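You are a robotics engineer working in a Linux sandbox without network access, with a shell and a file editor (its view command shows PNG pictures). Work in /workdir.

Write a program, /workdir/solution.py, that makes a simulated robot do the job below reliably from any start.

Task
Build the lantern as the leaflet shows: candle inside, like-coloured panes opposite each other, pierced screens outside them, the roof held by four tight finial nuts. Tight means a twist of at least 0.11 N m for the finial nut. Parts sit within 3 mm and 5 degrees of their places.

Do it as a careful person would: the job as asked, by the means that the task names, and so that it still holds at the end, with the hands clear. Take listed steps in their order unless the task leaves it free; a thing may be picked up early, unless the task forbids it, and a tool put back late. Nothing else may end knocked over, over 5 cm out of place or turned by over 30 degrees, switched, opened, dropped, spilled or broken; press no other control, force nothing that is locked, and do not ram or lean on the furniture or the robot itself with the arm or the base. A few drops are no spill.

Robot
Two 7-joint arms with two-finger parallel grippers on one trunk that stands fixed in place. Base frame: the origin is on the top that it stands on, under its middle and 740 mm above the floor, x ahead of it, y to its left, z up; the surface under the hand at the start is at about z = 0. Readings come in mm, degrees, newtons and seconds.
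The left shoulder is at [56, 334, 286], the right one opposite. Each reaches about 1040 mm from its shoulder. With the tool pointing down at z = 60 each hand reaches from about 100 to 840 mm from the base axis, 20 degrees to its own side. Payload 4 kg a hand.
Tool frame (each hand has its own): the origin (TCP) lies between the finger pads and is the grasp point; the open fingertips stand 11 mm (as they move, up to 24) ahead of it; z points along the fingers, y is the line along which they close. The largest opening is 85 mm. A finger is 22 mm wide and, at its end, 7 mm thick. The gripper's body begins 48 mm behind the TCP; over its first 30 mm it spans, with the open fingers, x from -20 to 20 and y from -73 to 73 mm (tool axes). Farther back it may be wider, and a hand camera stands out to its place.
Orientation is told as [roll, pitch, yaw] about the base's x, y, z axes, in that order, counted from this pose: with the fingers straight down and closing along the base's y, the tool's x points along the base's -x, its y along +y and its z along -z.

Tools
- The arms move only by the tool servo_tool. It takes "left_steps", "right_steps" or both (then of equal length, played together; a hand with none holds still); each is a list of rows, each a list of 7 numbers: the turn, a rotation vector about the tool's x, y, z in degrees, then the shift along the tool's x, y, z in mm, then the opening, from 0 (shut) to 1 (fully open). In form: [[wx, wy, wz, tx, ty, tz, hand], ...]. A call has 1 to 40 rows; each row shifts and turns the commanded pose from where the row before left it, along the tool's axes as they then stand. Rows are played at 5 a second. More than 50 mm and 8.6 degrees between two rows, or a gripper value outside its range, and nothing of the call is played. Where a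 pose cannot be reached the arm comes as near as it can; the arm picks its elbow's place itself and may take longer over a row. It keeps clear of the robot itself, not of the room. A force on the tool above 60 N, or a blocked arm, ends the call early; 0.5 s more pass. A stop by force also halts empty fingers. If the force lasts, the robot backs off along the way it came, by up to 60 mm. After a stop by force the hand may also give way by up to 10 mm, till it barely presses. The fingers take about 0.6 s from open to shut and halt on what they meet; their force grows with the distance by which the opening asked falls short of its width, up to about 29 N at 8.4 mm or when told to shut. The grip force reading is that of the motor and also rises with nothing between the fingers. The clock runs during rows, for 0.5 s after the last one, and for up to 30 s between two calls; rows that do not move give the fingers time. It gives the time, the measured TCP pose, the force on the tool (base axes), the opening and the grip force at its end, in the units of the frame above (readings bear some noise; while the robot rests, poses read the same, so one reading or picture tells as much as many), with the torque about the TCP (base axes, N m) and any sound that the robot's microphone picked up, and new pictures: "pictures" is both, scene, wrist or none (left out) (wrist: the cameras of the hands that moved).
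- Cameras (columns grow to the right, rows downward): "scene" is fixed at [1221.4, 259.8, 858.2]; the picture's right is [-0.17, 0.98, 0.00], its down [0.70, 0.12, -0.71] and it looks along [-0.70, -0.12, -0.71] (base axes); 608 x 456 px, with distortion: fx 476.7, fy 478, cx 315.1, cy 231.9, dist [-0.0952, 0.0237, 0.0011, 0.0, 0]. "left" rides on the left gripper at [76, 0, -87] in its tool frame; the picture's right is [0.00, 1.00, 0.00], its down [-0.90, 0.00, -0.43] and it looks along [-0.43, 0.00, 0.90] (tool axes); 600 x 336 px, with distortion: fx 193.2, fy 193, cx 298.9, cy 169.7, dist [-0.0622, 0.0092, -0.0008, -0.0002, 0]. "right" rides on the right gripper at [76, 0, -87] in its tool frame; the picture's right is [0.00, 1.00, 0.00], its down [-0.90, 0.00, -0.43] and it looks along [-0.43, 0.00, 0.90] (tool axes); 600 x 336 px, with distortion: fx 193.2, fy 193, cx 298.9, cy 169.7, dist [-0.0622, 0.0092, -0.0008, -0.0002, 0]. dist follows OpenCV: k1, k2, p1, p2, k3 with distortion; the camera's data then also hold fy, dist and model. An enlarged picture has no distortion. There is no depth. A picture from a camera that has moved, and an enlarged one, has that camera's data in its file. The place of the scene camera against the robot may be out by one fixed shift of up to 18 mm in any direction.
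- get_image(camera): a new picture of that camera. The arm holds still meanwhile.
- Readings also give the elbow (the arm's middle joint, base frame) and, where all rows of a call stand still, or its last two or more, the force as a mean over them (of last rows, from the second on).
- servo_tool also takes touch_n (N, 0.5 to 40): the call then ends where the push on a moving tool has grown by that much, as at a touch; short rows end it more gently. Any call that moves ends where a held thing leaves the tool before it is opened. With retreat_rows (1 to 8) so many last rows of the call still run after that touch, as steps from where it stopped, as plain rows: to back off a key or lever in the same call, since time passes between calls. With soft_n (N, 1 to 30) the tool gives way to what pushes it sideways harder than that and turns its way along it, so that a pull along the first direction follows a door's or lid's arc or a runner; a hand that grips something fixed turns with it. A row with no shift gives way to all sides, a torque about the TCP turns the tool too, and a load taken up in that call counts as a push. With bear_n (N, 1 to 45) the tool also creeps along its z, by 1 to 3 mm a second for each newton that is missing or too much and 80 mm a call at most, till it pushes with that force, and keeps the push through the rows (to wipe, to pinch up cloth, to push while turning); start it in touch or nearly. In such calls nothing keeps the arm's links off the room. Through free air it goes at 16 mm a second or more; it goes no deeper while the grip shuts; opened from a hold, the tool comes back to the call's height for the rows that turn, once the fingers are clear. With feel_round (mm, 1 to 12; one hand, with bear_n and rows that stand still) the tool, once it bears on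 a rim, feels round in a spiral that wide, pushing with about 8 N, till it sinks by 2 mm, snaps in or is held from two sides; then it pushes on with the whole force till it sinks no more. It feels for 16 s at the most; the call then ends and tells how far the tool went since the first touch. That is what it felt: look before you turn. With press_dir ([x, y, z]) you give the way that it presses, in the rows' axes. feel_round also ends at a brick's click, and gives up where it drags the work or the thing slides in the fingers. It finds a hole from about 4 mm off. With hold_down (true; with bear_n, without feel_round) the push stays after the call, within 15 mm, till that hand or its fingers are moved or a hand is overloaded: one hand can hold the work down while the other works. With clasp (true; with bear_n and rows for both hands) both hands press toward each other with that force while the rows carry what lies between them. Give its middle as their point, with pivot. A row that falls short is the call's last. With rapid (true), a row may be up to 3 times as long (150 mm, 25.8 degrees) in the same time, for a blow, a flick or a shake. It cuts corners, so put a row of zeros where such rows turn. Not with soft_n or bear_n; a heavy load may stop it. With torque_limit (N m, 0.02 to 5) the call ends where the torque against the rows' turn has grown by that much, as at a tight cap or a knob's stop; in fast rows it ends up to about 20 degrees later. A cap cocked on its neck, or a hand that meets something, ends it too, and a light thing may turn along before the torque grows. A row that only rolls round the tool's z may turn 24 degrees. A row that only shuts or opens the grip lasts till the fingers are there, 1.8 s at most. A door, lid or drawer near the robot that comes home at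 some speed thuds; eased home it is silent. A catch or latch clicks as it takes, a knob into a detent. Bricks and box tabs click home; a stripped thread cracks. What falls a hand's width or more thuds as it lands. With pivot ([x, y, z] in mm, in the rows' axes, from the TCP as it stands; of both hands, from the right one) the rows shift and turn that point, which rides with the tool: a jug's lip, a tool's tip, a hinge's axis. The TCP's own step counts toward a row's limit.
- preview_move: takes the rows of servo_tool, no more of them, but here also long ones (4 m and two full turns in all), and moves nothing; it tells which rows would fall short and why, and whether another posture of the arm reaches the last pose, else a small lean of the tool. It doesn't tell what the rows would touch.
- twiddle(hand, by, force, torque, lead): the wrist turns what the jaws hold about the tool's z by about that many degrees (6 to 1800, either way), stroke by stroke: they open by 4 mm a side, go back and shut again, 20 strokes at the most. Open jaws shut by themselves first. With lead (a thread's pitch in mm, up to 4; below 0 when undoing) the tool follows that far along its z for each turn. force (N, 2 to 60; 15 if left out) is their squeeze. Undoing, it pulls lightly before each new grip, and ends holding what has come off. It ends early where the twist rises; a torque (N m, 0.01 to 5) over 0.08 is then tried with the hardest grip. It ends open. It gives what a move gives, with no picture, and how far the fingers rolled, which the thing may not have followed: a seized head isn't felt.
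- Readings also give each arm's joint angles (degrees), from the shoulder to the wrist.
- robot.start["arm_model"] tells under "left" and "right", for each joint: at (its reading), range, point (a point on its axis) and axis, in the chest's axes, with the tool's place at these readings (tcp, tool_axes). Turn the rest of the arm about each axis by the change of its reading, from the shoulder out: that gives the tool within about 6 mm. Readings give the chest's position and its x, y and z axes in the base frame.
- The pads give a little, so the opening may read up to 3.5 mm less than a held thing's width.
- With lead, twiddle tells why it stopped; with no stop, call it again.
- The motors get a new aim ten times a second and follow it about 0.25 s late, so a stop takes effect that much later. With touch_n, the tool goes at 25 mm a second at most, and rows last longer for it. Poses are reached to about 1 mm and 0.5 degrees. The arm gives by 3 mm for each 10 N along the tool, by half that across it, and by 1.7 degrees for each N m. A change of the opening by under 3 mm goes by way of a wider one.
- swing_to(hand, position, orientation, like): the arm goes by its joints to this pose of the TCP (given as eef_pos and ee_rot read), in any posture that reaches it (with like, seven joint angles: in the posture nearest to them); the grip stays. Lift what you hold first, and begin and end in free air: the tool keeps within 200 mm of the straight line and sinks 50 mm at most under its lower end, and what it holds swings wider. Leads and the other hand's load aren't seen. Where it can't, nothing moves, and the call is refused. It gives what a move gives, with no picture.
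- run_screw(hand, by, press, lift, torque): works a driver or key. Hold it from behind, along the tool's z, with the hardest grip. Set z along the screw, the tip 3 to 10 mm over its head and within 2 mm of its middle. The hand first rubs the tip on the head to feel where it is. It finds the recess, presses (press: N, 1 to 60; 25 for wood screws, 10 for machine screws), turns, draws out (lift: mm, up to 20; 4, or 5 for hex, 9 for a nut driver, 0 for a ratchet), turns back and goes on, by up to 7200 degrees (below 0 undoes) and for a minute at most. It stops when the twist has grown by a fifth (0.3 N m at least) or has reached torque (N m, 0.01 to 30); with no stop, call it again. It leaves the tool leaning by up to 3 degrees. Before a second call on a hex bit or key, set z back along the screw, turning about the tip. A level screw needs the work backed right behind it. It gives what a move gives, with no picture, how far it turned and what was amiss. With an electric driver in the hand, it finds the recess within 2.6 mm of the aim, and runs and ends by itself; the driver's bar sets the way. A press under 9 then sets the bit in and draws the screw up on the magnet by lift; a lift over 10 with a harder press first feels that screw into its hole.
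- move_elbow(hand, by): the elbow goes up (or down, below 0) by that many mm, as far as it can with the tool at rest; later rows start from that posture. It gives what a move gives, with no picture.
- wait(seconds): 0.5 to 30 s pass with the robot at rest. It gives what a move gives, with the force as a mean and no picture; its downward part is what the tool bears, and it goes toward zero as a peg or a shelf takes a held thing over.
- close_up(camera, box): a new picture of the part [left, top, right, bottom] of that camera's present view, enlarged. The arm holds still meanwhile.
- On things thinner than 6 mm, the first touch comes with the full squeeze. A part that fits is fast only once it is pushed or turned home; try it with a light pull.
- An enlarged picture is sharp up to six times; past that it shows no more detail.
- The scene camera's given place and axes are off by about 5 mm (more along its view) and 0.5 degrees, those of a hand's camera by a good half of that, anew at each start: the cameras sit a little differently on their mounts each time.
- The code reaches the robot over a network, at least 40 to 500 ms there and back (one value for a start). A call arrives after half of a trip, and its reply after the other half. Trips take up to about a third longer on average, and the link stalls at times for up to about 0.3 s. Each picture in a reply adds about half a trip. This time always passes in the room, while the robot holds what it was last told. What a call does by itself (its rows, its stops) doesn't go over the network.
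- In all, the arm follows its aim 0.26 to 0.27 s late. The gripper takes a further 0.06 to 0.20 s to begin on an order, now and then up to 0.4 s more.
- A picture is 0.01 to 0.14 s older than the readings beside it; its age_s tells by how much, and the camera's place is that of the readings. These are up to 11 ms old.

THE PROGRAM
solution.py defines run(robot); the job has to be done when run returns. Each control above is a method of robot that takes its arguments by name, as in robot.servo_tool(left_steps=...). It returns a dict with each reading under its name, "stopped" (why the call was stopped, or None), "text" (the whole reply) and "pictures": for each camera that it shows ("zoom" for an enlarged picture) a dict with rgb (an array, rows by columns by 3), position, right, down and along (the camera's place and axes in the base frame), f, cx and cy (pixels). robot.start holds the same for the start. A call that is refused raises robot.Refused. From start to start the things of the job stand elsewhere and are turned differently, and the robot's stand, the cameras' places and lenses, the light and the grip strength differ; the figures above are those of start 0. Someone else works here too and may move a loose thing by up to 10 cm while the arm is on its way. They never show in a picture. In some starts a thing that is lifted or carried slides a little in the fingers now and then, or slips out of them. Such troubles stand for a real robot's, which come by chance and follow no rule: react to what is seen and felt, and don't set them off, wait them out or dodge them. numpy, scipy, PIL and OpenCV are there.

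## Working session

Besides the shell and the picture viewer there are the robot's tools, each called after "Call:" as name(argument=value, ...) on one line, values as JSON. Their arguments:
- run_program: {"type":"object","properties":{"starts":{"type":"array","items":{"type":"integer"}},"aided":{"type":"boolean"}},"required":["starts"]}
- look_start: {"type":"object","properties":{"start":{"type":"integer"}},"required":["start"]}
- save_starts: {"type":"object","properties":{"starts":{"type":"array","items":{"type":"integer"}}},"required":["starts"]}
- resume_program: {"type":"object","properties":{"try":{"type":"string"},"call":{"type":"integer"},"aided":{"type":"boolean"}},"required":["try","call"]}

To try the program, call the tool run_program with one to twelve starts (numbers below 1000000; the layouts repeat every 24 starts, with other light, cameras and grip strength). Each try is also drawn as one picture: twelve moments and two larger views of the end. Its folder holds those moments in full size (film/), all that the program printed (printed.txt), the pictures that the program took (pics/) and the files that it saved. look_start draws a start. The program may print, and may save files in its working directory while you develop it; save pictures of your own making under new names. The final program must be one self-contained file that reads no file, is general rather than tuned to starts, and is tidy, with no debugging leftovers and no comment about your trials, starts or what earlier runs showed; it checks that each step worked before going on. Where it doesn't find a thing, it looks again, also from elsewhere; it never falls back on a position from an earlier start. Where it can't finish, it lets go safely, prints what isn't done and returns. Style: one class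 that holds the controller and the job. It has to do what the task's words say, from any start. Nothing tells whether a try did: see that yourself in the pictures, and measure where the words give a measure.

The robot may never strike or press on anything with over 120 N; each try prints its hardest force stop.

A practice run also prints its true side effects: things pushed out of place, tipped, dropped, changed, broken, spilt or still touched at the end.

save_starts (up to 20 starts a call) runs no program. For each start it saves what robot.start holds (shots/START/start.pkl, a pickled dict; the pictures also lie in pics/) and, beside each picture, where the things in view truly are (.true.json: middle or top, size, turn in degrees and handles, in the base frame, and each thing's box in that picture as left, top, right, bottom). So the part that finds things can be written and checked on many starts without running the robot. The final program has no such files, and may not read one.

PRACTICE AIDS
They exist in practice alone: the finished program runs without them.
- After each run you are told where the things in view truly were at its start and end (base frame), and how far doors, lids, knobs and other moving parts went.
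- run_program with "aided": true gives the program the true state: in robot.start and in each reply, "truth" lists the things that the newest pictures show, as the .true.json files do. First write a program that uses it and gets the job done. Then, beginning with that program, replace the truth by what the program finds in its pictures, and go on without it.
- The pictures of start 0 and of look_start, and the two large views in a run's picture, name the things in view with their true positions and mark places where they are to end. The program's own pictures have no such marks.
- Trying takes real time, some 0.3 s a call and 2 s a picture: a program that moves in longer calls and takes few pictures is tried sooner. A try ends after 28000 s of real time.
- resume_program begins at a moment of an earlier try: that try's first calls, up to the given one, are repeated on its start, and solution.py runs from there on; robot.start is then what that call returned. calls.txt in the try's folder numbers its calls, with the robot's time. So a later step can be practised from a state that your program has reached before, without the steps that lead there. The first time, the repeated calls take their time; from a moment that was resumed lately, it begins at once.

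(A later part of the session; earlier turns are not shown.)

```bash
cd /workdir && cat src/e_handle.py src/f_job.py
```

```text
    # ---- Taking and putting things ----

    @staticmethod
    def grasp(height, lean=0, depth=0):
        """A tool pose in a part's axes: the pads meet the part's axis at a height, so far past the TCP."""
        return shift(z=height) @ pitch(lean) @ HANG @ shift(z=-depth)

    def obstacles(self, but):
        points = [carry(thing.pose, PARTS[thing.kind].bulk) for thing in self.things if thing is not but]
        return cKDTree(np.concatenate([*points, self.leaflet]))

    def strain(self, hand, where, obstacles, opening=None):
        """How near a tool pose and the way to it come to the arm's limits and to other things."""
        hover = where @ shift(z=-APPROACH)
        reach = min(self.slack(hand, where), self.slack(hand, hover) + 5)
        if reach < 0 or abs(where[2, 1]) > 0.1 or where[2, 2] > -0.4:
            return np.inf
        elbow, wrist = self.limbs(hand, where)
        forearm = unit(wrist - elbow)
        along = forearm @ where[:3, 2]
        outward = (forearm - along * where[:3, 2]) @ unit((wrist - self.shoulder[hand]) * (1 - UP))
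        balls = HAND
        if opening:
            balls = np.concatenate([balls, [(x, side * (opening / 2 + y), z, radius) for side in (-1, 1)
                                            for x, y, z, radius in FINGER]])
        centres = np.array([carry(where @ shift(z=-back), balls[:, :3]) for back in (0, APPROACH / 2, APPROACH)])
        gaps = obstacles.query(centres, distance_upper_bound=80)[0] - balls[:, 3]
        margins = np.array([reach / 20, (145 - abs(self.twist(hand, where))) / 90, (along + 0.35) / 0.3,
                            (outward - 0.15) / 0.25, gaps.min() / 15,
                            (centres[0, :len(HAND), 2] - HAND[:, 3] - BOARD).min() / 15])
        return (np.maximum(1 - margins, 0) ** 2).sum() if margins.min() > 0 else np.inf

    def scrape(self, kind, where, hold):
        """How near the fingertips come to what a thing rests on."""
        tips = carry(where @ hold, oblong(11, 0, finger_reach(GRIPS[kind][0])))
        gap = tips[:, 2].min() - self.underside(kind, where)
        return max(1 - gap / 4, 0) ** 2 if gap > 0.8 else np.inf

    def choose(self, hand, thing, holds, targets=()):
        """Of some holds, each with a cost, the easiest by which to take a thing and to put it at
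        a target. Gives the thing's like pose that it counts from, the hold and the target, or None."""
        kind, obstacles = thing.kind, self.obstacles(thing)
        sources = [thing.pose @ spin(angle) for angle in range(0, 360, PARTS[kind].period)]
        best, way = np.inf, None
        for hold, cost in sorted(holds, key=lambda option: option[1]):
            if cost >= best:
                break
            takes = [self.strain(hand, source @ hold, obstacles, GRIPS[kind][1]) + self.scrape(kind, source, hold)
                     for source in sources]
            cost += min(takes)
            if cost < best:
                puts = [self.strain(hand, target @ hold, obstacles) + self.scrape(kind, target, hold)
                        + min(tilt_of(target) % 88, 30) / 20 for target in targets] or [0]
                if cost + min(puts) < best:
                    best = cost + min(puts)
                    way = sources[np.argmin(takes)], hold, (targets or [None])[np.argmin(puts)]
        return way

    def close_in(self, hand, kind, goal):
        """Goes the last way to a grasp and shuts the fingers, or else backs away with open ones."""
        width, opening = GRIPS[kind]
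        self.move(hand, goal @ shift(z=8 - APPROACH), pace=8)
        if not self.move(hand, goal, pace=4, touch_n=5):
            self.move(hand, self.aim[hand] @ shift(z=-1.5))
        if norm(place_of(self.tool(hand) - goal)) > 6 or abs(self.grip(hand, 0) - width) > 1.2 + width / 15:
            self.grip(hand, opening)
            self.move(hand, goal @ shift(z=-APPROACH), pace=10)
            raise RuntimeError(f"the fingers missed the {kind}")

    def take(self, hand, thing, way):
        """Picks a thing up in a chosen way."""
        if way is None:
            raise RuntimeError(f"the {thing.kind} can't be taken where it is")
        thing.pose, hold, _ = way
        self.opening[hand] = GRIPS[thing.kind][1]
        self.travel(hand, thing.pose @ hold @ shift(z=-APPROACH))
        if not self.confirm(hand, thing):
            raise RuntimeError(f"the {thing.kind} has been moved")
        self.close_in(hand, thing.kind, thing.pose @ hold)
        self.seize(hand, thing, thing.pose)
        self.rise(hand, 20, pace=8)
        if self.regard(hand) > 8:
            self.lower(hand, thing.pose)
            self.release(hand, thing.pose)
            raise RuntimeError(f"the {thing.kind} slid in the fingers")

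    def seize(self, hand, thing, where):
        """Notes a thing as held at a pose, but centred and squared between the pads."""
        held = inv(self.tool(hand)) @ where
        axis = held[:3, 2] * (1, 0, 1)
        held = swing(carry(held, UP * place_of(inv(held))[2]),
                     np.degrees(np.cross(held[:3, 2], unit(axis)))) @ held
        if thing.kind in SHEETS:
            held = held @ spin(wrap(bearing(inv(held)[:, 0]), 180))
        thing.hold = inv(shift(y=-held[1, 3]) @ held)
        self.load[hand] = thing

    def gap(self, hand, seat):
        """How far the load is above a seat."""
        return self.tool(hand)[2, 3] - (seat @ self.load[hand].hold)[2, 3]

    def lower(self, hand, seat, near=14, force=5):
        """Lowers the load onto a seat till it touches, slowly for the last mm, and gives the gap."""
        goal = seat @ self.load[hand].hold
        if self.gap(hand, seat) < near + 2 or self.move(hand, shift(z=near) @ goal, pace=5, touch_n=force):
            self.move(hand, shift(z=-4) @ goal, pace=1.5, touch_n=force)
        return self.gap(hand, seat)

    def release(self, hand, seat, opening=None, back=APPROACH):
        """Lets go of the load at a seat and draws the fingers away from it."""
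        thing, self.load[hand] = self.load[hand], None
        thing.pose, thing.views = seat, []
        self.grip(hand, opening or GRIPS[thing.kind][1])
        self.move(hand, self.aim[hand] @ shift(z=-back), pace=10)

    def set_down(self, hand, seat):
        """Carries the load to a place on the table and leaves it there."""
        self.travel(hand, shift(z=45) @ seat @ self.load[hand].hold)
        self.regard(hand)
        self.move(hand, shift(z=35) @ seat @ self.load[hand].hold, pace=5, touch_n=5)
        self.lower(hand, seat)
        self.release(hand, seat)

    def bring(self, hand, seats, height, back=0):
        """Carries the load over the frame, its foot at a height and so far back from the camera, and
        sees where the frame is. Gives the easiest of some seats, which are in the frame's axes."""
        other = "left" if hand == "right" else "right"
        hold = self.load[hand].hold
        for _ in range(3):
            obstacles = self.obstacles(self.load[hand])
            seat = min(seats, key=lambda seat: (self.strain(hand, self.frame.pose @ seat @ hold, obstacles),
                                                abs(self.twist(hand, self.frame.pose @ seat @ hold))))
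            goal = shift(z=height - seat[2, 3]) @ self.frame.pose @ seat @ hold
            self.travel(hand, pose(-back * goal[:3, 0]) @ goal)
            if self.confirm(hand, self.frame):
                return self.frame.pose @ seat
            self.park(hand)
            self.find(other, self.frame)
            self.park(other)
        raise RuntimeError("the frame can't be made out")

    # ---- The job ----

    def first(self, kind):
        return next(thing for thing in self.things if thing.kind == kind)

    def survey(self):
        """Finds the parts roughly, then the frame and the rack exactly."""
        for hand in ("right", "left"):
            self.park(hand)
        self.ceiling, views = 175, []
        for turn in (0, -6, 6):
            views += self.sweep("left", self.fan("left", turn))
            self.things, self.leaflet = [], self.spot_leaflet(views)
            for kind, count in KIT.items():
                self.things += [SimpleNamespace(kind=kind, pose=where, views=[])
                                for where in islice(self.spot(views, kind, self.things), count)]
            if len(self.things) == sum(KIT.values()):
                break
        else:
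            raise RuntimeError("some parts were not found")
        self.frame, rack = self.first("frame"), self.first("rack")
        self.find("left", self.frame)
        self.park("left")
        self.find("right", self.frame)
        self.find("right", rack)
        for slot in SLOTS:
            where = rack.pose @ pose(slot)
            face = carry(where, lattice(span(36, 12), (0,), (70, 100)))[None]
            kind = max(SHEETS, key=lambda kind: self.share(views + rack.views, SHEETS[kind], face).mean())
            self.things.append(SimpleNamespace(kind=kind, pose=where, views=[]))
        if [sum(thing.kind == kind for thing in self.things) for kind in SHEETS] != [2, 2, 4]:
            raise RuntimeError("the panes and screens could not be told apart")
        self.park("right")

    def pass_candle(self, candle):
        """Picks up the lying candle with the left hand, and takes it over by its top with the right."""
        holds = [(self.grasp(20, lean, depth), abs(abs(lean) - 90) / 30 + depth / 10)
                 for lean in (*range(-120, -70, 5), *range(75, 125, 5)) for depth in (3, 6, 10)]
        self.take("left", candle, self.choose("left", candle, holds))
        meeting = pose((430, 20, 290), (45, 0, 0)) @ spin(90)
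        meeting = min((meeting @ spin(angle) for angle in (0, 180)), key=lambda where: (where @ candle.hold)[2, 2])
        self.travel("left", meeting @ candle.hold)
        hold = min((spin(angle) @ self.grasp(56) for angle in (0, 180)), key=lambda hold: (meeting @ hold)[2, 0])
        self.opening["right"] = GRIPS["candle"][1]
        self.travel("right", meeting @ hold @ shift(z=-APPROACH - 20))
        self.regard("right", "left")
        where = self.tool("left") @ inv(candle.hold)
        where = where @ spin(bearing((inv(where) @ meeting)[:, 0]))
        self.close_in("right", "candle", where @ hold)
        self.seize("right", candle, where)
        places = [place_of(self.frame.pose) * share + self.shoulder["left"] * (1 - UP) * (1 - share)
                  for share in (0.4, 0.5, 0.6)]
        obstacles = self.obstacles(candle)
        aside = min((pose(place) @ spin(angle) for place in places for angle in range(0, 360, 45)),
                    key=lambda seat: self.strain("right", seat @ candle.hold, obstacles, GRIPS["candle"][1]))
        self.release("left", aside, 75)
        self.park("left")

    def set_candle(self):
        candle, hand = self.first("candle"), "left"
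        seats = [shift(z=FLOOR) @ spin(angle) for angle in range(0, 360, 90)]
        self.find(hand, candle)
        if tilt_of(candle.pose) > 45:
            self.pass_candle(candle)
            hand = "right"
        else:
            holds = [(self.grasp(height, lean, 10), abs(lean) / 15 + height / 40)
                     for lean in range(-30, 31, 2) for height in (44, 56)]
            self.take(hand, candle, self.choose(hand, candle, holds, [self.frame.pose @ seat for seat in seats]))
        for _ in range(4):
            seat = self.bring(hand, seats, 180)
            self.regard(hand)
            self.move(hand, shift(z=150) @ seat @ candle.hold, pace=5)
            if abs(self.lower(hand, seat)) < 4.5:
                break
            self.rise(hand, 180 - FLOOR, pace=15)
        else:
            raise RuntimeError("the candle does not go into its ring")
        self.release(hand, seat, 58, 0)
        self.rise(hand, 130, pace=15)
        if not self.confirm(hand, candle) or norm(place_of(candle.pose - seat)) > 4:
            raise RuntimeError("the candle does not stand in its ring")
        self.things.remove(candle)
        self.park(hand)

    def set_sheet(self, kind, side):
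        """Leads a sheet into its slots and presses it home. No finger fits between
        a screen and its pane, so a screen slides down the last part by itself."""
        sheet, hand = self.first(kind), "right"
        seats = [spin(side) @ shift(0, 57.9 if kind == "screen" else 50.8, FLOOR) @ spin(angle) for angle in (0, 180)]
        self.find(hand, sheet)
        self.take(hand, sheet, self.choose(hand, sheet, [(self.grasp(105), 0)]))
        for nudge in ((0, 0), (0, 1.2), (0, -1.2), (2, 0), (-2, 0)):
            seat = self.bring(hand, seats, 185) @ shift(*nudge)
            self.regard(hand)
            self.move(hand, shift(z=162 - FLOOR) @ seat @ sheet.hold, pace=5)
            if self.move(hand, shift(z=112) @ seat @ sheet.hold, pace=2.5, touch_n=4):
                break
            self.rise(hand, 40, pace=10)
        else:
            raise RuntimeError(f"the {kind} does not go into its slot")
        top = seat @ sheet.hold
        top[2, 3] = FLOOR + PARTS[kind].size[2] + FINGERTIP
        self.move(hand, shift(z=2) @ top if kind == "screen" else shift(z=1) @ seat @ sheet.hold, pace=5, touch_n=8)
        self.release(hand, seat, 14, 52)
        self.grip(hand, 0)
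        if self.move(hand, shift(z=6) @ top, pace=5, touch_n=12):
            self.move(hand, shift(z=-5) @ top, pace=1.5, touch_n=6)
        gap = self.tool(hand)[2, 3] - top[2, 3]
        self.rise(hand, 30)
        if abs(gap) > 3:
            sheet.pose = shift(z=gap) @ seat
            raise RuntimeError(f"the {kind} does not sit in its slot")
        self.things.remove(sheet)

    def set_roof(self):
        roof, hand = self.first("roof"), "left"
        seats = [shift(z=POST_TOP) @ spin(angle) for angle in range(0, 360, 90)]
        self.park("right")
        self.find(hand, roof)
        holds = [(self.grasp(65, lean, 12), abs(lean) / 10) for lean in range(-20, 21, 4)]
        self.take(hand, roof, self.choose(hand, roof, holds, [self.frame.pose @ seat for seat in seats]))
        self.clearing = carry(roof.pose, [(0, 0, 0), *oblong(40, 40, 0)])
        for _ in range(4):
            seat = self.bring(hand, seats, 190, 45)
            self.regard(hand)
            self.move(hand, shift(z=30) @ seat @ roof.hold, pace=5)
            if abs(self.lower(hand, seat, 30)) < 3.5:
                break
            self.rise(hand, 30, pace=8)
        else:
            raise RuntimeError("the roof does not go over the studs")
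        self.release(hand, seat)
        self.things.remove(roof)
        self.frame.kind, self.ceiling = "lantern", 232

    def restage(self, nut):
        """Moves a nut that lies, or stands too far off, to where the roof stood: upright where it can."""
        holds = [(self.grasp(12, lean, depth), (depth - 12) / 5)
                 for lean in range(-160, 161, 4) for depth in (12, 13.5, 15, 17, 18.5, 20)]
        obstacles = self.obstacles(nut)
        places = sorted(self.clearing, key=lambda place: (-min(obstacles.query(place)[0], 70),
                                                          norm(place - self.shoulder["left"])))[:2]
        for tilts in ((0, 10, -10), (88, -88)):
            targets = [self.resting("nut", place, abs(tilt), yaw) @ spin(180 * (tilt < 0))
                       for place in places for tilt in tilts for yaw in range(0, 360, 20)]
            if tilts[0]:
                targets = [target for target in targets
                           if abs(unit(place_of(target) - self.shoulder["left"]) @ target[:3, 2]) < 0.4]
            way = self.choose("left", nut, holds, targets)
            if way:
                break
        self.take("left", nut, way)
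        self.set_down("left", way[2])

    def fetch_nut(self, hand):
        """Takes the nearest loose nut, upright and from straight above."""
        nut = min((thing for thing in self.things if thing.kind == "nut"),
                  key=lambda nut: norm(place_of(nut.pose) - self.shoulder[hand]))
        for _ in range(5):
            self.find(hand, nut)
            way = self.choose(hand, nut, [(self.grasp(24), 0)])
            if way:
                break
            self.restage(nut)
        self.take(hand, nut, way)
        return nut

    def set_nut(self, post):
        hand = "left"
        nut = self.fetch_nut(hand)
        seats = [pose(post + THREAD_TOP * UP) @ spin(angle) for angle in range(0, 360, 15)]
        for _ in range(4):
            seat = self.bring(hand, seats, 200)
            stud = SimpleNamespace(kind="stud", pose=shift(z=POST_TOP + PLATE - THREAD_TOP) @ seat, views=[])
            if self.confirm(hand, stud, 3, 0.55):
                seat[:2, 3] = stud.pose[:2, 3]
            self.regard(hand)
            self.move(hand, shift(z=24) @ seat @ nut.hold, pace=5)
            if self.lower(hand, seat, 24, 4) < 2.5:
                break
            self.play(hand, [], rest=3, bear_n=8, feel_round=4)
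            if self.gap(hand, seat) < 2.5:
                break
            self.rise(hand, 20, pace=8)
        else:
            raise RuntimeError("the nut does not go onto its stud")
        self.release(hand, seat, 30, 0)
        self.things.remove(nut)
        self.rise(hand, THREAD_TOP + 28 - self.tool(hand)[2, 3], pace=3)
        rolled = 0
        for _ in range(6):
            reply = self.note(hand, self.robot.twiddle(hand=hand, by=1800, lead=0.8, torque=0.15))
            rolled += reply["fingers rolled"]
            if reply["stopped"]:
                break
        self.opening[hand] = 35
        self.rise(hand, 70, pace=15)
        self.park(hand)
        print("rolled", rolled, reply["stopped"])

    def recover(self):
        """Puts back what the hands hold, and takes them out of the way."""
        for hand in sorted(SIDE, key=lambda hand: self.load[hand] is not None):
            try:
                if self.load[hand]:
                    self.set_down(hand, self.load[hand].pose)
                self.park(hand)
            except (RuntimeError, self.robot.Refused) as trouble:
                print(trouble)

    def steps(self):
        yield "finding the parts", self.survey
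        yield "the candle", self.set_candle
        for kind, sides in (("orange pane", (0, 180)), ("purple pane", (90, 270)), ("screen", (0, 90, 180, 270))):
            for number, side in enumerate(sides, 1):
                yield f"{kind} {number}", partial(self.set_sheet, kind, side)
        yield "the roof", self.set_roof
        for number, post in enumerate(POSTS[[0, 2, 1, 3]], 1):
            yield f"nut {number}", partial(self.set_nut, post)

    def build(self):
        steps = list(self.steps())
        for done, (name, step) in enumerate(steps):
            for _ in range(4):
                try:
                    step()
                    break
                except (RuntimeError, self.robot.Refused) as trouble:
                    print(f"{name}: {trouble}")
                    self.recover()
            else:
                print("Not done:", ", ".join(name for name, _ in steps[done:]))
                break
        else:
            print("The lantern is built.")


def run(robot):
    LanternBuilder(robot).build()
```

```bash
cd /workdir && cat src/trace.py src/x_nut.py mk.py lg.py show.py
```

```text
# DEV TRACE (appended to the program for practice runs only)
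import sys as _sys, pickle as _pk, time as _tm, traceback as _tb
np.set_printoptions(suppress=True, precision=1, linewidth=220)
def _brief(r):
    return ' | '.join(l[:220] for l in r['text'].split('\n') if l.strip() and not l.startswith(('left_','right_','chest','t:','left joints','right joints','truth','picture','zoom','Picture')))
def _ps(w):
    return f"{place_of(w)} y{bearing(w[:,0]):.1f} t{tilt_of(w):.1f}"
class _Spy:
    def __init__(s, r): s.r = r; s.start = r.start; s.Refused = r.Refused; s.last = r.start; s.n = 0
    def __getattr__(s, n):
        def f(**k):
            s.n += 1
            r = s.last = getattr(s.r, n)(**k)
            h = k.get('hand') or ('left' if 'left_steps' in k else 'right')
            if n != 'close_up':
                print(f"   #{s.n} {r['t']:.0f}s {n[:5]} {h[0]}", r[h+'_eef_pos'], r[h+'_ee_rot'], 'o', r[h+'_opening'], 'F', r[h+'_force'], 'J', np.round(r[h+'_joint angles']).astype(int), _brief(r))
            return r
        return f
class _Dev(LanternBuilder):
    log = []
    def snap(s, hand, centre, size):
        v = super().snap(hand, centre, size); v.n = s.robot.n; v.truth = s.robot.last.get('truth', [])
        d = dict(vars(v), mount=s.mount[hand], by=[f.name for f in _tb.extract_stack()[-6:-1]]); d['rgb'] = cv2.imencode('.jpg', v.rgb[:, :, ::-1], [1, 97])[1]
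        d['load'] = v.load and dict(kind=v.load.kind, hold=v.load.hold); s.log.append(d); s.view = v
        if v.load:
            w = v.tool @ inv(v.load.hold); s.versus('HELD', v.load.kind, w, v.tool)
        return v
    def versus(s, tag, kind, w, axes=np.eye(4)):
        c = carry(w, UP * PARTS[kind].size[2] / 2)
        T = [t for t in s.view.truth if kind in t['name'] and 'board' not in t['name'] and (kind != 'lantern')]
        if T:
            t = min(T, key=lambda t: norm(c - t['centre']))
            print(f'     {tag} {kind} truth-est', (t['centre'] - c) @ axes[:3, :3], 'yaw', round(wrap(t['yaw'] - bearing(w[:, 0]), PARTS[kind].period), 1), 'tilt', t['tilt'], round(tilt_of(w), 1))
    def match(s, view, kind, where):
        m = super().match(view, kind, where)
        if _sys._getframe(1).f_code.co_qualname.startswith('LanternBuilder.locate'): return m
        print(f'     match #{view.n} {kind} {m:.2f}', _ps(where))
        [d for d in s.log if d['n'] == view.n][0].setdefault('fits', []).append((kind, where, m)); return m
    def inspect(s, hand, thing, *a):
        ok = super().inspect(hand, thing, *a); print('  inspect', hand, thing.kind, ok, _ps(thing.pose)); s.versus('', thing.kind, thing.pose)
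        return ok
    def regard(s, hand, holder=None):
        h = holder or hand; t = s.load[h]; before = s.tool(h) @ inv(t.hold); d = super().regard(hand, holder); w = s.tool(h) @ inv(t.hold)
        s.log[-1]['regard'] = (t.kind, before, s.tool(h))
        print(f'  regard {t.kind} slid {d:.1f}'); s.versus('AFTER', t.kind, w, s.tool(h)); return d
    def confirm(s, hand, thing, *a, **k):
        w = thing.pose; ok = super().confirm(hand, thing, *a, **k); print('  confirm', thing.kind, ok, place_of(thing.pose - w)); s.versus('', thing.kind, thing.pose); return ok
    def choose(s, hand, thing, holds, targets=()):
        t = _tm.process_time(); w = super().choose(hand, thing, holds, targets)
        print('  choose', thing.kind, w and (f'take tw{s.twist(hand,w[0]@w[1]):.0f} lean{180-tilt_of(w[0]@w[1]):.0f} hold', _ps(w[1]), w[2] is not None and f'put {_ps(w[2])} tw{s.twist(hand,w[2]@w[1]):.0f} lean{180-tilt_of(w[2]@w[1]):.0f}'), f'{_tm.process_time()-t:.1f}s'); return w
    def lower(s, *a, **k):
        h = super().lower(*a, **k); print(f'  lower {h:.1f}'); return h
    def recover(s, *a, **k):
        print('TROUBLE', s.robot.n, _sys.exc_info()[1], file=_sys.__stdout__ if _OUT is None else _OUT); return super().recover(*a, **k)
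for _n in ('survey', 'set_candle', 'set_sheet', 'set_roof', 'set_nut', 'restage', 'pass_candle', 'sweep'):
    def _w(s, *a, _n=_n, **k):
        print('STEP', _n, [x for x in a if isinstance(x, (str, int))], '#', s.robot.n, f'cpu {_tm.process_time():.0f}'); return getattr(LanternBuilder, _n)(s, *a, **k)
    setattr(_Dev, _n, _w)
_OUT = None
def run(robot):
    global _OUT
    _OUT = _sys.stdout; _sys.stdout = open('out.txt', 'w', buffering=1)
    b = globals().get('_Exp', _Dev)(_Spy(robot))
    try:
        b.build()
    except Exception:
        print(_tb.format_exc()); print(_tb.format_exc()[-900:], file=_OUT)
    finally:
        _pk.dump(b.log, open('log.pkl', 'wb')); _sys.stdout.close(); _sys.stdout = _OUT
        print(open('out.txt').read().strip().split('\n')[-1][:300], b.robot.n, 'calls')
class _Exp(_Dev):
    def steps(s):
        S = list(super().steps())
        return [S[0], S[1], S[2], S[6], S[10], ('x', s.exp)]
    def exp(s):
        hand = 'left'; nut = s.fetch_nut(hand)
        seats = [pose(POSTS[0] + THREAD_TOP * UP) @ spin(angle) for angle in range(0, 360, 15)]
        for off in ((2.5, 0), (0, 0), (0, -3), (-2, 2), (0, 0)):
            seat = s.bring(hand, seats, 200)
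            stud = SimpleNamespace(kind="stud", pose=shift(z=POST_TOP + PLATE - THREAD_TOP) @ seat, views=[])
            if s.confirm(hand, stud, 3, 0.55): seat[:2, 3] = stud.pose[:2, 3]
            s.regard(hand); seat = seat @ shift(*off); print('OFFSET', off, place_of(seat))
            s.move(hand, shift(z=24) @ seat @ nut.hold, pace=5)
            s.lower(hand, seat, 24, 4)
            s.play(hand, [], rest=3, bear_n=8, feel_round=4); print('GAP', s.gap(hand, seat), {k: v for k, v in s.robot.last.items() if not k.startswith(('left','right','chest','truth','pict','text'))})
            if off != (0, 0) or s.__dict__.setdefault('k', 0) == 0:
                s.k = s.__dict__.get('k', 0) + (off == (0, 0)); s.rise(hand, 20, pace=8)
        s.release(hand, seat, 30, 0)
        s.rise(hand, THREAD_TOP + 28 - s.tool(hand)[2, 3], pace=3)
        for _ in range(5):
            r = s.note(hand, s.robot.twiddle(hand=hand, by=1800, lead=0.8, torque=0.15))
            if r['stopped'] or 'stopped' in r['text']: break
        print('KEYS', r['stopped'], r['fingers rolled'])
        for q in (.15, .18, .22, .27, .33, .4, .5, .65):
            print('TORQUE', q); r = s.note(hand, s.robot.twiddle(hand=hand, by=120, lead=0.8, torque=q)); print(r['left_ft_torque'])
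            if 'crack' in r['text']: break
        s.opening[hand] = 35; s.rise(hand, 70, pace=15); s.snap(hand, carry(s.frame.pose, (0, 0, 150)), 90)
import sys
P=['a_head','a2_parts','b_motion','c_vision','d_find','e_handle','f_job']+([] if 'final' in sys.argv else ['trace']+sys.argv[1:])
s=''.join(open(f'/workdir/src/{p}.py').read()+('\n' if p=='a2_parts' else '') for p in P)
compile(s,'solution.py','exec'); open('/workdir/solution.py','w').write(s); print(len(s.split('\n')),'lines')
import sys,re,glob
r=glob.glob(f'/workdir/runs/{sys.argv[1]}')[0]; a,b=int(sys.argv[2]),int(sys.argv[3]); n=0
for l in open(r+'/out.txt'):
    m=re.match(r'   #(\d+)',l)
    if m: n=int(m.group(1))
    if a<=n<=b:
        if 'J' not in sys.argv: l=re.sub(r' J \[[^\]]*\]','',l)
        l=l.replace('the force on the tool changed by as much as was asked; the commanded pose now lies on the row\'s line, as far along as the tool got','TOUCH').replace('servo ','').replace('truth-est','t-e')
        print(re.sub(' +',' ',l.rstrip())[:int(__import__("os").environ.get("W",200))])
import sys,pickle,cv2,numpy as np,glob
sys.path.insert(0,'/workdir')
from types import SimpleNamespace
from mont import mont
exec(''.join(open(f'/workdir/src/{p}.py').read()+'\n' for p in ['a_head','a2_parts','b_motion','c_vision','d_find','e_handle','f_job']))
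np.set_printoptions(suppress=True,precision=2,linewidth=200)
def views(run):
    out=[]
    for d in pickle.load(open(glob.glob(f'/workdir/runs/{run}*/log.pkl')[0],'rb')):
        v=SimpleNamespace(**d); v.jpg=v.rgb; v.rgb=None; v.load=v.load and SimpleNamespace(**v.load); v.fits=d.get('fits',[]); out.append(v)
    return out
def ready(v):
    if v.rgb is None: v.rgb=cv2.imdecode(v.jpg,1)[:,:,::-1].copy()
    b=LanternBuilder.__new__(LanternBuilder); b.mount={h:v.mount for h in SIDE}; return b
def draw(v,fits=None,text=''):
    b=ready(v); im=v.rgb[:,:,::-1].copy()
    for k,w,m in (v.fits if fits is None else fits):
        p,n=b.outline(v,k,w)
        for u in b.project(v,carry(w,p)): cv2.circle(im,(int(u[0]*16),int(u[1]*16)),14,(0,255,0),-1,cv2.LINE_AA,4)
        text+=f' {k} {m:.2f}'
    cv2.putText(im,f'{v.n} {text}',(4,16),0,.55,(0,255,255),1); return im
if __name__=='__main__':
    V=views(sys.argv[1]); sel=sys.argv[4:]
    W=[v for v in V if str(v.n) in sel or any(k in sel for k,_,_ in v.fits)]
    mont([draw(v) for v in W[:24]],'/workdir/pics/m.png',int(sys.argv[2]),float(sys.argv[3]))
```

```bash
cd /workdir && cat src/a_head.py src/a2_parts.py src/b_motion.py
```

```text
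"""Builds the pierced lantern: candle, panes, screens, roof and four finial nuts.

Lengths are in mm and angles in degrees. A pose is a 4 x 4 matrix in the base
frame; the origin of a part is the middle of its foot, with z along its height.
"""
from functools import partial
from itertools import islice, product
from types import SimpleNamespace

import cv2
import numpy as np
from numpy.linalg import inv, norm
from scipy.ndimage import binary_dilation, binary_opening, label
from scipy.optimize import least_squares
from scipy.spatial import cKDTree
from scipy.spatial.transform import Rotation


def pose(place=(0, 0, 0), turn=(0, 0, 0)):
    """The pose at a place, turned by a rotation vector."""
    result = np.eye(4)
    result[:3, :3] = cv2.Rodrigues(np.radians(np.array(turn, float)))[0]
    result[:3, 3] = place
    return result


def shift(x=0, y=0, z=0):
    return pose((x, y, z))


def spin(angle):
    return pose(turn=(0, 0, angle))


def pitch(angle):
    return pose(turn=(0, angle, 0))


def swing(centre, turn):
    """The motion that turns things about a point."""
    return pose(centre, turn) @ pose(-np.array(centre, float))


def place_of(where):
    return where[:3, 3].copy()


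def turn_of(where):
    return Rotation.from_matrix(where[:3, :3]).as_rotvec(degrees=True)


def carry(where, points):
    return np.asarray(points, float) @ where[:3, :3].T + where[:3, 3]


def unit(vector):
    return vector / np.maximum(norm(vector, axis=-1, keepdims=True), 1e-9)


def bearing(vector):
    return np.degrees(np.arctan2(vector[1], vector[0]))


def heading(angle):
    return np.array([np.cos(np.radians(angle)), np.sin(np.radians(angle)), 0])


def wrap(angle, period=360):
    return (angle + period / 2) % period - period / 2


def tilt_of(where):
    """The angle between a pose's z axis and the vertical."""
    return np.degrees(np.arccos(np.clip(where[2, 2], -1, 1)))


# The robot.
UP = np.array([0.0, 0.0, 1.0])
HANG = pitch(180)
SIDE = {"left": 1, "right": -1}
UPPER_ARM, FOREARM, WRIST, REACH = 420.8, 314.3, 309.5, 715
FULL_OPENING, FINGERTIP, APPROACH, SLIDE = 85, 23.5, 60, 15
MOUNT = shift(76, 0, -87) @ pitch(-25.5) @ spin(90)


def finger_reach(opening):
    """How far the fingertips stand ahead of the TCP."""
    return FINGERTIP - 12.5 * (opening / FULL_OPENING) ** 2


def lattice(*axes):
    return np.stack(np.meshgrid(*axes, indexing="ij"), -1).reshape(-1, len(axes)).astype(float)


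def span(reach, step):
    """Even steps from -reach to reach."""
    return np.linspace(-reach, reach, 2 * round(reach / step) + 1)


def oblong(x, y, z):
    return np.array([(x, y, z), (-x, y, z), (-x, -y, z), (x, -y, z)], float)


def circle(radius, z, count=24):
    return np.array([radius * heading(360 * i / count) + z * UP for i in range(count)])


def dashes(corners, step):
    """Cuts a closed polygon into short pieces, each given by its two ends."""
    ring = np.concatenate([corners, corners[:1]])
    run = np.r_[0, np.cumsum(norm(np.diff(ring, axis=0), axis=1))]
    marks = np.arange(step / 2, run[-1], step)[:, None] + (-0.2, 0.2)
    return np.stack([np.interp(marks, run, column) for column in ring.T], -1)


def block(x, y, low, high):
    """Points that fill an upright box."""
    return lattice(span(x, 6), span(y, min(y, 6)), span((high - low) / 2, min(6, high - low) / 2) + (low + high) / 2)


def part(size, bulk, signs, edges=(), body=(), colour=None, tilts=(), period=15, level=8):
    """A kind of part. bulk fills it. signs tell it in a survey: lists of a colour, points at one
    height and a weight. The cameras fit the edges of its upward faces and the outline of a convex
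    body. It can rest at these tilts, looks the same after a turn by its period, and is sought at its level."""
    return SimpleNamespace(size=np.array(size, float), bulk=np.concatenate(bulk), signs=signs,
                           edges=np.concatenate([np.zeros((0, 2, 3)), *edges]),
                           body=np.concatenate([np.zeros((0, 3)), *body]),
                           colour=colour, tilts=tilts, period=period, level=level)


def sheet(colour, thickness, end):
    """A pane or a screen. Its corners are cut off; end is the edge of the cut that shows best."""
    signs = [(colour, lattice(span(38, 19), (0,), (height,)), 0.5) for height in (50, 120)]
    signs += [(colour, lattice(span(30, 30), (-20, 20), (120,)), -0.5),
              (colour, lattice((-54, 54), (0,), (120,)), -0.5)]
    sides = lattice(span(40, 4), (-thickness / 2, thickness / 2), (124,))[:, None] + lattice((-0.2, 0.2), (0,), (0,))
    ends = lattice((-end, end), span(0.5, 0.2), (166 - end,))[:, None] + lattice((0,), (-0.2, 0.2), (0,))
    return part((90, thickness, 124), [block(45, thickness / 2, 0, 124)], [signs], [sides, ends], period=180)


# The parts.
FLOOR, POST_TOP, THREAD_TOP, STUD_TOP, PLATE, BOARD = 18, 146, 154.5, 160, 3, 8
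POSTS = oblong(54, 54, 0)
SQUARE = [("brass", dashes(oblong(reach, reach, 15), 30)[:, 0], weight) for reach, weight in ((60, 1), (80, -1))]
PARTS = {
    "frame": part(
        (140, 140, STUD_TOP), [block(70, 70, 0, FLOOR), *[block(8, 8, 0, 156) + post for post in POSTS]],
        [SQUARE + [("brass", POSTS + 138 * UP, 1)]],
        [dashes(oblong(70, 70, FLOOR), 14), dashes(circle(28.2, 27), 10), dashes(circle(25, 27), 10),
         *[dashes(oblong(8.1, 8.1, POST_TOP) + post, 2.7) for post in POSTS]], period=90, level=0),
    "roof": part(
        (138, 138, 80), [block(69, 69, 0, PLATE), block(32, 32, 0, 40), block(11, 11, 40, 78)],
        [SQUARE + [("brass", POSTS + 138 * UP, -0.3)]],
        [dashes(oblong(69, 69, PLATE), 6), *[dashes(circle(3.7, PLATE) + post, 2) for post in POSTS]], period=90),
    "candle": part(
        (44, 44, 86), [block(20, 20, 0, 65), block(3, 3, 65, 86)],
        [[("white", circle(12, 70, 6), 1), ("white", circle(45, 70, 12), -1)],
         [("white", circle(14, 34, 6), 1), ("white", circle(55, 34, 12), -1)]],
        [dashes(circle(18, 65.5), 5)], [circle(22, 0), circle(22, 65)], tilts=(0, 90)),
    "nut": part(
        (22, 22, 30), [block(10, 10, 0, 28)],
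        [[("brass", circle(4, 17, 4), 1), ("brass", circle(25, 17, 12), -1)]],
        body=[circle(*ring) for ring in ((8.5, 0), (11, 5.7), (11, 18), (0.7, 30))],
        colour="yellow", tilts=(0, 88, 126)),
    "orange pane": sheet("orange", 3, 45),
    "purple pane": sheet("purple", 3, 45),
    "screen": sheet("brass", 2, 42),
}
PARTS["lantern"] = part(
    (140, 140, 226), [block(70, 70, 0, 149), PARTS["roof"].bulk + POST_TOP * UP,
                      *[block(10, 10, 149, 178) + post for post in POSTS]],
    [[(colour, points + 134 * UP, weight) for colour, points, weight in SQUARE]],
    [dashes(oblong(69, 69, POST_TOP + PLATE), 4)], period=90, level=0)
PARTS["stud"] = part((6, 6, 11), [block(2, 2, 0, 11)], [], colour="steel",
                     body=[circle(*ring) for ring in ((2, 0), (2.7, 6), (2.7, 10.5), (1.9, 12.4), (0.2, 13.2))])
ROWS = (-78, -26, 26, 78)
SLOTS = lattice((65, -65), ROWS, (0,))
PARTS["rack"] = part(
    (220, 160, 124), [block(120, 100, 0, 22)],
    [[("glass", lattice((30, 65, 100), ROWS, (100,)), 1),
      ("glass", lattice((30, 65, 100), span(104, 52), (100,)), -0.5),
      ("glass", lattice((10, 120), ROWS, (100,)), -0.3),
      ("brass", lattice((-30, -65, -100), ROWS, (100,)), 0.5)]],
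    [PARTS["orange pane" if slot[0] > 0 else "screen"].edges + slot for slot in SLOTS], period=360)
KIT = {"rack": 1, "frame": 1, "roof": 1, "candle": 1, "nut": 4}
SHEETS = {"orange pane": "orange", "purple pane": "purple", "screen": "brass"}

# For each part: its width between the pads, and the opening with which the fingers go round it.
GRIPS = {"orange pane": (3, 26), "purple pane": (3, 26), "screen": (2, 26),
         "roof": (26, 50), "candle": (44, 70), "nut": (21.5, 35)}

# For each part in a hand: the middle and the radius of what shows, and the ways in which it can slide.
IN_HAND = {"roof": ((0, 0, 0), 80, [0, 1, 2, 5]), "candle": ((0, 0, 40), 55, [0, 1, 2, 3, 4, 5]),
           "nut": ((0, 0, 15), 28, [2]), **{kind: ((0, 0, 124), 45, [2]) for kind in SHEETS}}
MOUNT_FREEDOMS = [6, 7, 8, 9, 10, 11]

# Where a camera looks at a part from: the wrist's twist, the way out and aside, and the height.
NEAR = [(0, -40, -110, 385), (0, -40, 110, 385)]
STATIONS = {"frame": [(-100, 60, 0, 300), (0, 0, 0, 390), (0, 95, 0, 295), (100, 25, 0, 335)],
            "rack": [(0, 0, -70, 420), (0, 50, 0, 420), (0, 0, 70, 420)],
            "lantern": [(0, 0, -60, 420), (0, 0, 60, 420)],
            **{kind: [(0, 0, 0, 295)] for kind in SHEETS}}

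# The cells of the table that a survey covers.
CELL = 4
TABLE = lattice(np.arange(40, 1000, CELL), np.arange(-400, 680, CELL), (0,)).reshape(240, 270, 3)
FAN = [(356, 12), (548, 12), (716, 12), (716, -14), (716, -40), (548, -40), (548, -14), (356, -14), (356, -40)]

# Balls (x, y, z, radius) that fill a hand, in its tool's axes.
HAND = np.array([(0, side * y, z, 16) for side in (-1, 1) for y, z in ((45, -42), (58, -56), (55, -72), (25, -62))]
                + [(82, 0, -92, 24), (-40, 0, -88, 22), (50, -22, -145, 36), (50, 22, -145, 36), (0, 0, -95, 38)]
                + [(0, 0, -z, 48) for z in range(140, 360, 40)], float)
FINGER = [(x, 3.5, z, 5) for x in (-6, 6) for z in (17, 6, -6)] + [(0, 10, -18, 11), (0, 17, -30, 13)]

class LanternBuilder:
    def __init__(self, robot):
        self.robot = robot
        self.reading = dict(robot.start)
        self.aim = {hand: self.tool(hand) for hand in SIDE}
        self.trust = {hand: 1 for hand in SIDE}
        self.opening = {hand: FULL_OPENING for hand in SIDE}
        self.mount = {hand: MOUNT for hand in SIDE}
        self.lens = {hand: robot.start["pictures"][hand] for hand in SIDE}
        self.shoulder = {
            hand: np.add(robot.start["chest position"],
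                         robot.start["arm_model"][hand]["point"][0] * (1 - UP))
            for hand in SIDE}
        self.ceiling = 330
        self.load = {hand: None for hand in SIDE}
        self.calibrated = set()
        self.things, self.clearing, self.leaflet, self.frame = [], [], np.zeros((0, 3)), None

    # ---- Moving the arms ----

    def tool(self, hand):
        """The measured pose of a tool."""
        turn = Rotation.from_euler("xyz", self.reading[hand + "_ee_rot"], degrees=True)
        return pose(self.reading[hand + "_eef_pos"], turn.as_rotvec(degrees=True)) @ HANG

    def width(self, hand):
        return self.reading[hand + "_opening"]

    def note(self, hand, reply, weight=None):
        """Takes in a reply. Rows count from the commanded pose, which no reading
        tells: it is tracked by a weighted mean of the readings, begun anew after
        a call that moves the tool by itself."""
        self.reading.update(reply)
        error = inv(self.aim[hand]) @ self.tool(hand)
        if weight is None or "out of reach" in reply["text"] or norm(place_of(error)) > 12:
            self.trust[hand], weight = 0, 0.3
        if weight:
            self.trust[hand] = 0.85 * self.trust[hand] + weight
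            gain = weight / self.trust[hand]
            self.aim[hand] = self.aim[hand] @ pose(place_of(error) * gain, turn_of(error) * gain)
        return reply

    def play(self, hand, path, rest=1, **options):
        """Moves a tool through poses; tells whether it got to the end unstopped."""
        path = list(path)
        path += [path[-1] if path else self.aim[hand]] * rest
        for first in range(0, len(path), 40):
            poses = [self.aim[hand], *path[first:first + 40]]
            steps = [inv(a) @ b for a, b in zip(poses, poses[1:])]
            rows = [[*turn_of(step).tolist(), *place_of(step).tolist(),
                     float(self.opening[hand] / FULL_OPENING)] for step in steps]
            reply = self.robot.servo_tool(**{hand + "_steps": rows}, **options)
            self.reading.update(reply)
            pace = max(norm(row[3:6]) for row in rows)
            self.aim[hand] = poses[-1]
            if reply["stopped"]:
                line = unit(place_of(poses[-1]) - place_of(poses[0]))
                short = (place_of(self.tool(hand)) - place_of(poses[-1])) @ line
                self.aim[hand] = pose(line * short) @ poses[-1]
                self.note(hand, reply, 0 if "touch_n" in options else None)
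                self.check_load(hand)
                return False
            weight = 0 if pace < 0.1 else 1 if "touch_n" in options else 1 / (1 + (pace / 15) ** 2)
            self.note(hand, reply, None if "bear_n" in options else weight)
        return True

    def check_load(self, hand):
        thing = self.load[hand]
        if thing and self.width(hand) < 0.45 * GRIPS[thing.kind][0]:
            self.load[hand] = None
            raise RuntimeError(f"the {thing.kind} slipped out of the fingers")

    def move(self, hand, goal, pace=30, **options):
        """Moves a tool straight to a pose, by so many mm a row."""
        start = self.aim[hand]
        step, turn = place_of(inv(start) @ goal), turn_of(inv(start) @ goal)
        count = int(max(norm(step) / pace, norm(turn) / 8)) + 1
        parts = np.arange(1, count + 1) / count
        return self.play(hand, [start @ pose(step * t, turn * t) for t in parts], **options)

    def rise(self, hand, by, **options):
        return self.move(hand, shift(z=by) @ self.aim[hand], **options)

    def grip(self, hand, opening):
        """Opens or shuts the fingers, and gives the width that they come to."""
        self.opening[hand] = opening
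        self.play(hand, [], rest=3)
        return self.width(hand)

    def limbs(self, hand, where):
        """The elbow and the wrist at a tool pose, in the usual elbow-up posture."""
        shoulder = self.shoulder[hand]
        wrist = carry(where, (0, 0, -WRIST))
        span, line = norm(wrist - shoulder), unit(wrist - shoulder)
        along = min(UPPER_ARM, (UPPER_ARM ** 2 - FOREARM ** 2 + span ** 2) / (2 * span))
        out = SIDE[hand] * unit(np.cross(UP, line))
        up = unit(unit(UP - line[2] * line) + 0.35 * out)
        return shoulder + along * line + np.sqrt(UPPER_ARM ** 2 - along ** 2) * up, wrist

    def twist(self, hand, where):
        """The turn of the last joint at a tool pose."""
        elbow, wrist = self.limbs(hand, where)
        return bearing((wrist - elbow) @ where[:3, :3])

    def slack(self, hand, where):
        """How much reach is left at a tool pose."""
        return REACH - norm(carry(where, (0, 0, -WRIST)) - self.shoulder[hand])

    def within_reach(self, hand, where, pivot):
        """Leans a tool pose outwards about a point, as far as its reach calls for."""
        axis = unit(np.cross(pivot - self.shoulder[hand], UP))
        for _ in range(120):
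            if self.slack(hand, where) >= 0:
                break
            where = swing(pivot, axis / 2) @ where
        return where

    def travel(self, hand, goal):
        """Goes up till the hand and its load clear everything, then across and down to a pose."""
        start, thing, hang = self.aim[hand], self.load[hand], FINGERTIP
        if norm(place_of(goal - start)[:2]) < 15 and norm(turn_of(inv(start) @ goal)) < 8:
            hang = -np.inf
        elif thing:
            bulk = carry(inv(thing.hold), PARTS[thing.kind].bulk)
            hang = SLIDE + max(-(bulk @ where[2, :3]).min() for where in (start, goal))
        begin, end = place_of(start), place_of(goal)
        joint = -SIDE[hand] * self.reading[hand + "_joint angles"][6]
        first = joint + wrap(self.twist(hand, start) - joint)
        last = self.twist(hand, goal)
        over = [np.r_[place[:2], max(place[2], self.ceiling + hang)] for place in (begin, end)]
        stations = [(*begin, 0), (*over[0], 0), (*over[1], 1), (*end, 1)]
        path = [start]
        for a, b in zip(stations, stations[1:]):
            previous = path[-1]
            for *place, part in np.linspace(a, b, 121)[1:]:
                axis = unit((1 - part) * start[:3, 2] + part * goal[:3, 2])
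                bend = np.degrees(np.arccos(np.clip(axis @ start[:3, 2], -1, 1)))
                where = pose(place, unit(np.cross(start[:3, 2], axis)) * bend) @ pose(-begin) @ start
                where = self.within_reach(hand, where, np.array(place))
                where = where @ spin(self.twist(hand, where) - first - part * (last - first))
                step = inv(path[-1]) @ where
                if norm(place_of(step)) > 45 or np.trace(step) < 2 + 2 * np.cos(np.radians(8)):
                    path.append(previous)
                previous = where
            if norm(previous - path[-1]) > 0.01:
                path.append(previous)
        if not self.play(hand, path[1:], rest=2):
            raise RuntimeError(f"the {hand} arm was stopped on its way")
        if norm(place_of(inv(goal) @ self.tool(hand))) > 12:
            raise RuntimeError(f"the {hand} arm could not get to {end.round()}")

    def park(self, hand):
        """Takes an arm up, out of the other one's way, and into its usual posture."""
        place = self.shoulder[hand] + ((380, 70, 90) if hand == "left" else (280, -40, 90))
        self.travel(hand, pose(place) @ spin(180) @ HANG)
        usual = [0, 0, 0, 95, 0, 85, 0]
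        if np.abs(np.subtract(self.reading[hand + "_joint angles"], usual)).max() > 50:
            self.note(hand, self.robot.swing_to(
                hand=hand, position=place.tolist(), orientation=[0, 0, 180], like=usual))

    # ---- Taking pictures ----

    def snap(self, hand, centre, size):
        """An enlarged picture of a ball of that radius, as a hand's camera sees it now."""
        lens, tool = self.lens[hand], self.tool(hand)
        ball = np.add(centre, size * unit(np.array(list(product((-1, 0, 1), repeat=3)), float)))
        seen = carry(inv(tool @ self.mount[hand]), ball)
        flat = np.clip(seen[:, :2] / np.maximum(seen[:, 2:], 1), -1.7, 1.7)
        square = (flat ** 2).sum(1, keepdims=True)
        flat *= 1 + square * (lens["dist"][0] + square * lens["dist"][1])
        pixels = flat * lens["f"] + (lens["cx"], lens["cy"])
        limit = np.array(lens["rgb"].shape[1::-1])
        half = np.minimum(np.ptp(pixels, axis=0) / 2, limit / 2)
        half = limit * max(*(half / limit), 1 / 12)
        middle = np.clip((pixels.min(0) + pixels.max(0)) / 2, half, limit - half)
        box = np.r_[middle - half, middle + half].round().astype(int).tolist()
        picture = self.robot.close_up(camera=hand, box=box)["pictures"]["zoom"]
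        return SimpleNamespace(hand=hand, tool=tool, width=self.width(hand), rgb=np.asarray(picture["rgb"]),
                               load=self.load[hand] and SimpleNamespace(**vars(self.load[hand])),
                               focus=picture["f"], middle=np.array([picture["cx"], picture["cy"]]))

    def view_from(self, hand, eye, twist=0):
        """Takes a hand's camera to a place, to look down from there."""
        yaw = bearing(eye - self.shoulder[hand]) + 180 + twist
        where = pose(eye) @ spin(yaw) @ HANG @ pose(-place_of(MOUNT))
        self.opening[hand] = FULL_OPENING
        self.travel(hand, self.within_reach(hand, where, eye))
```

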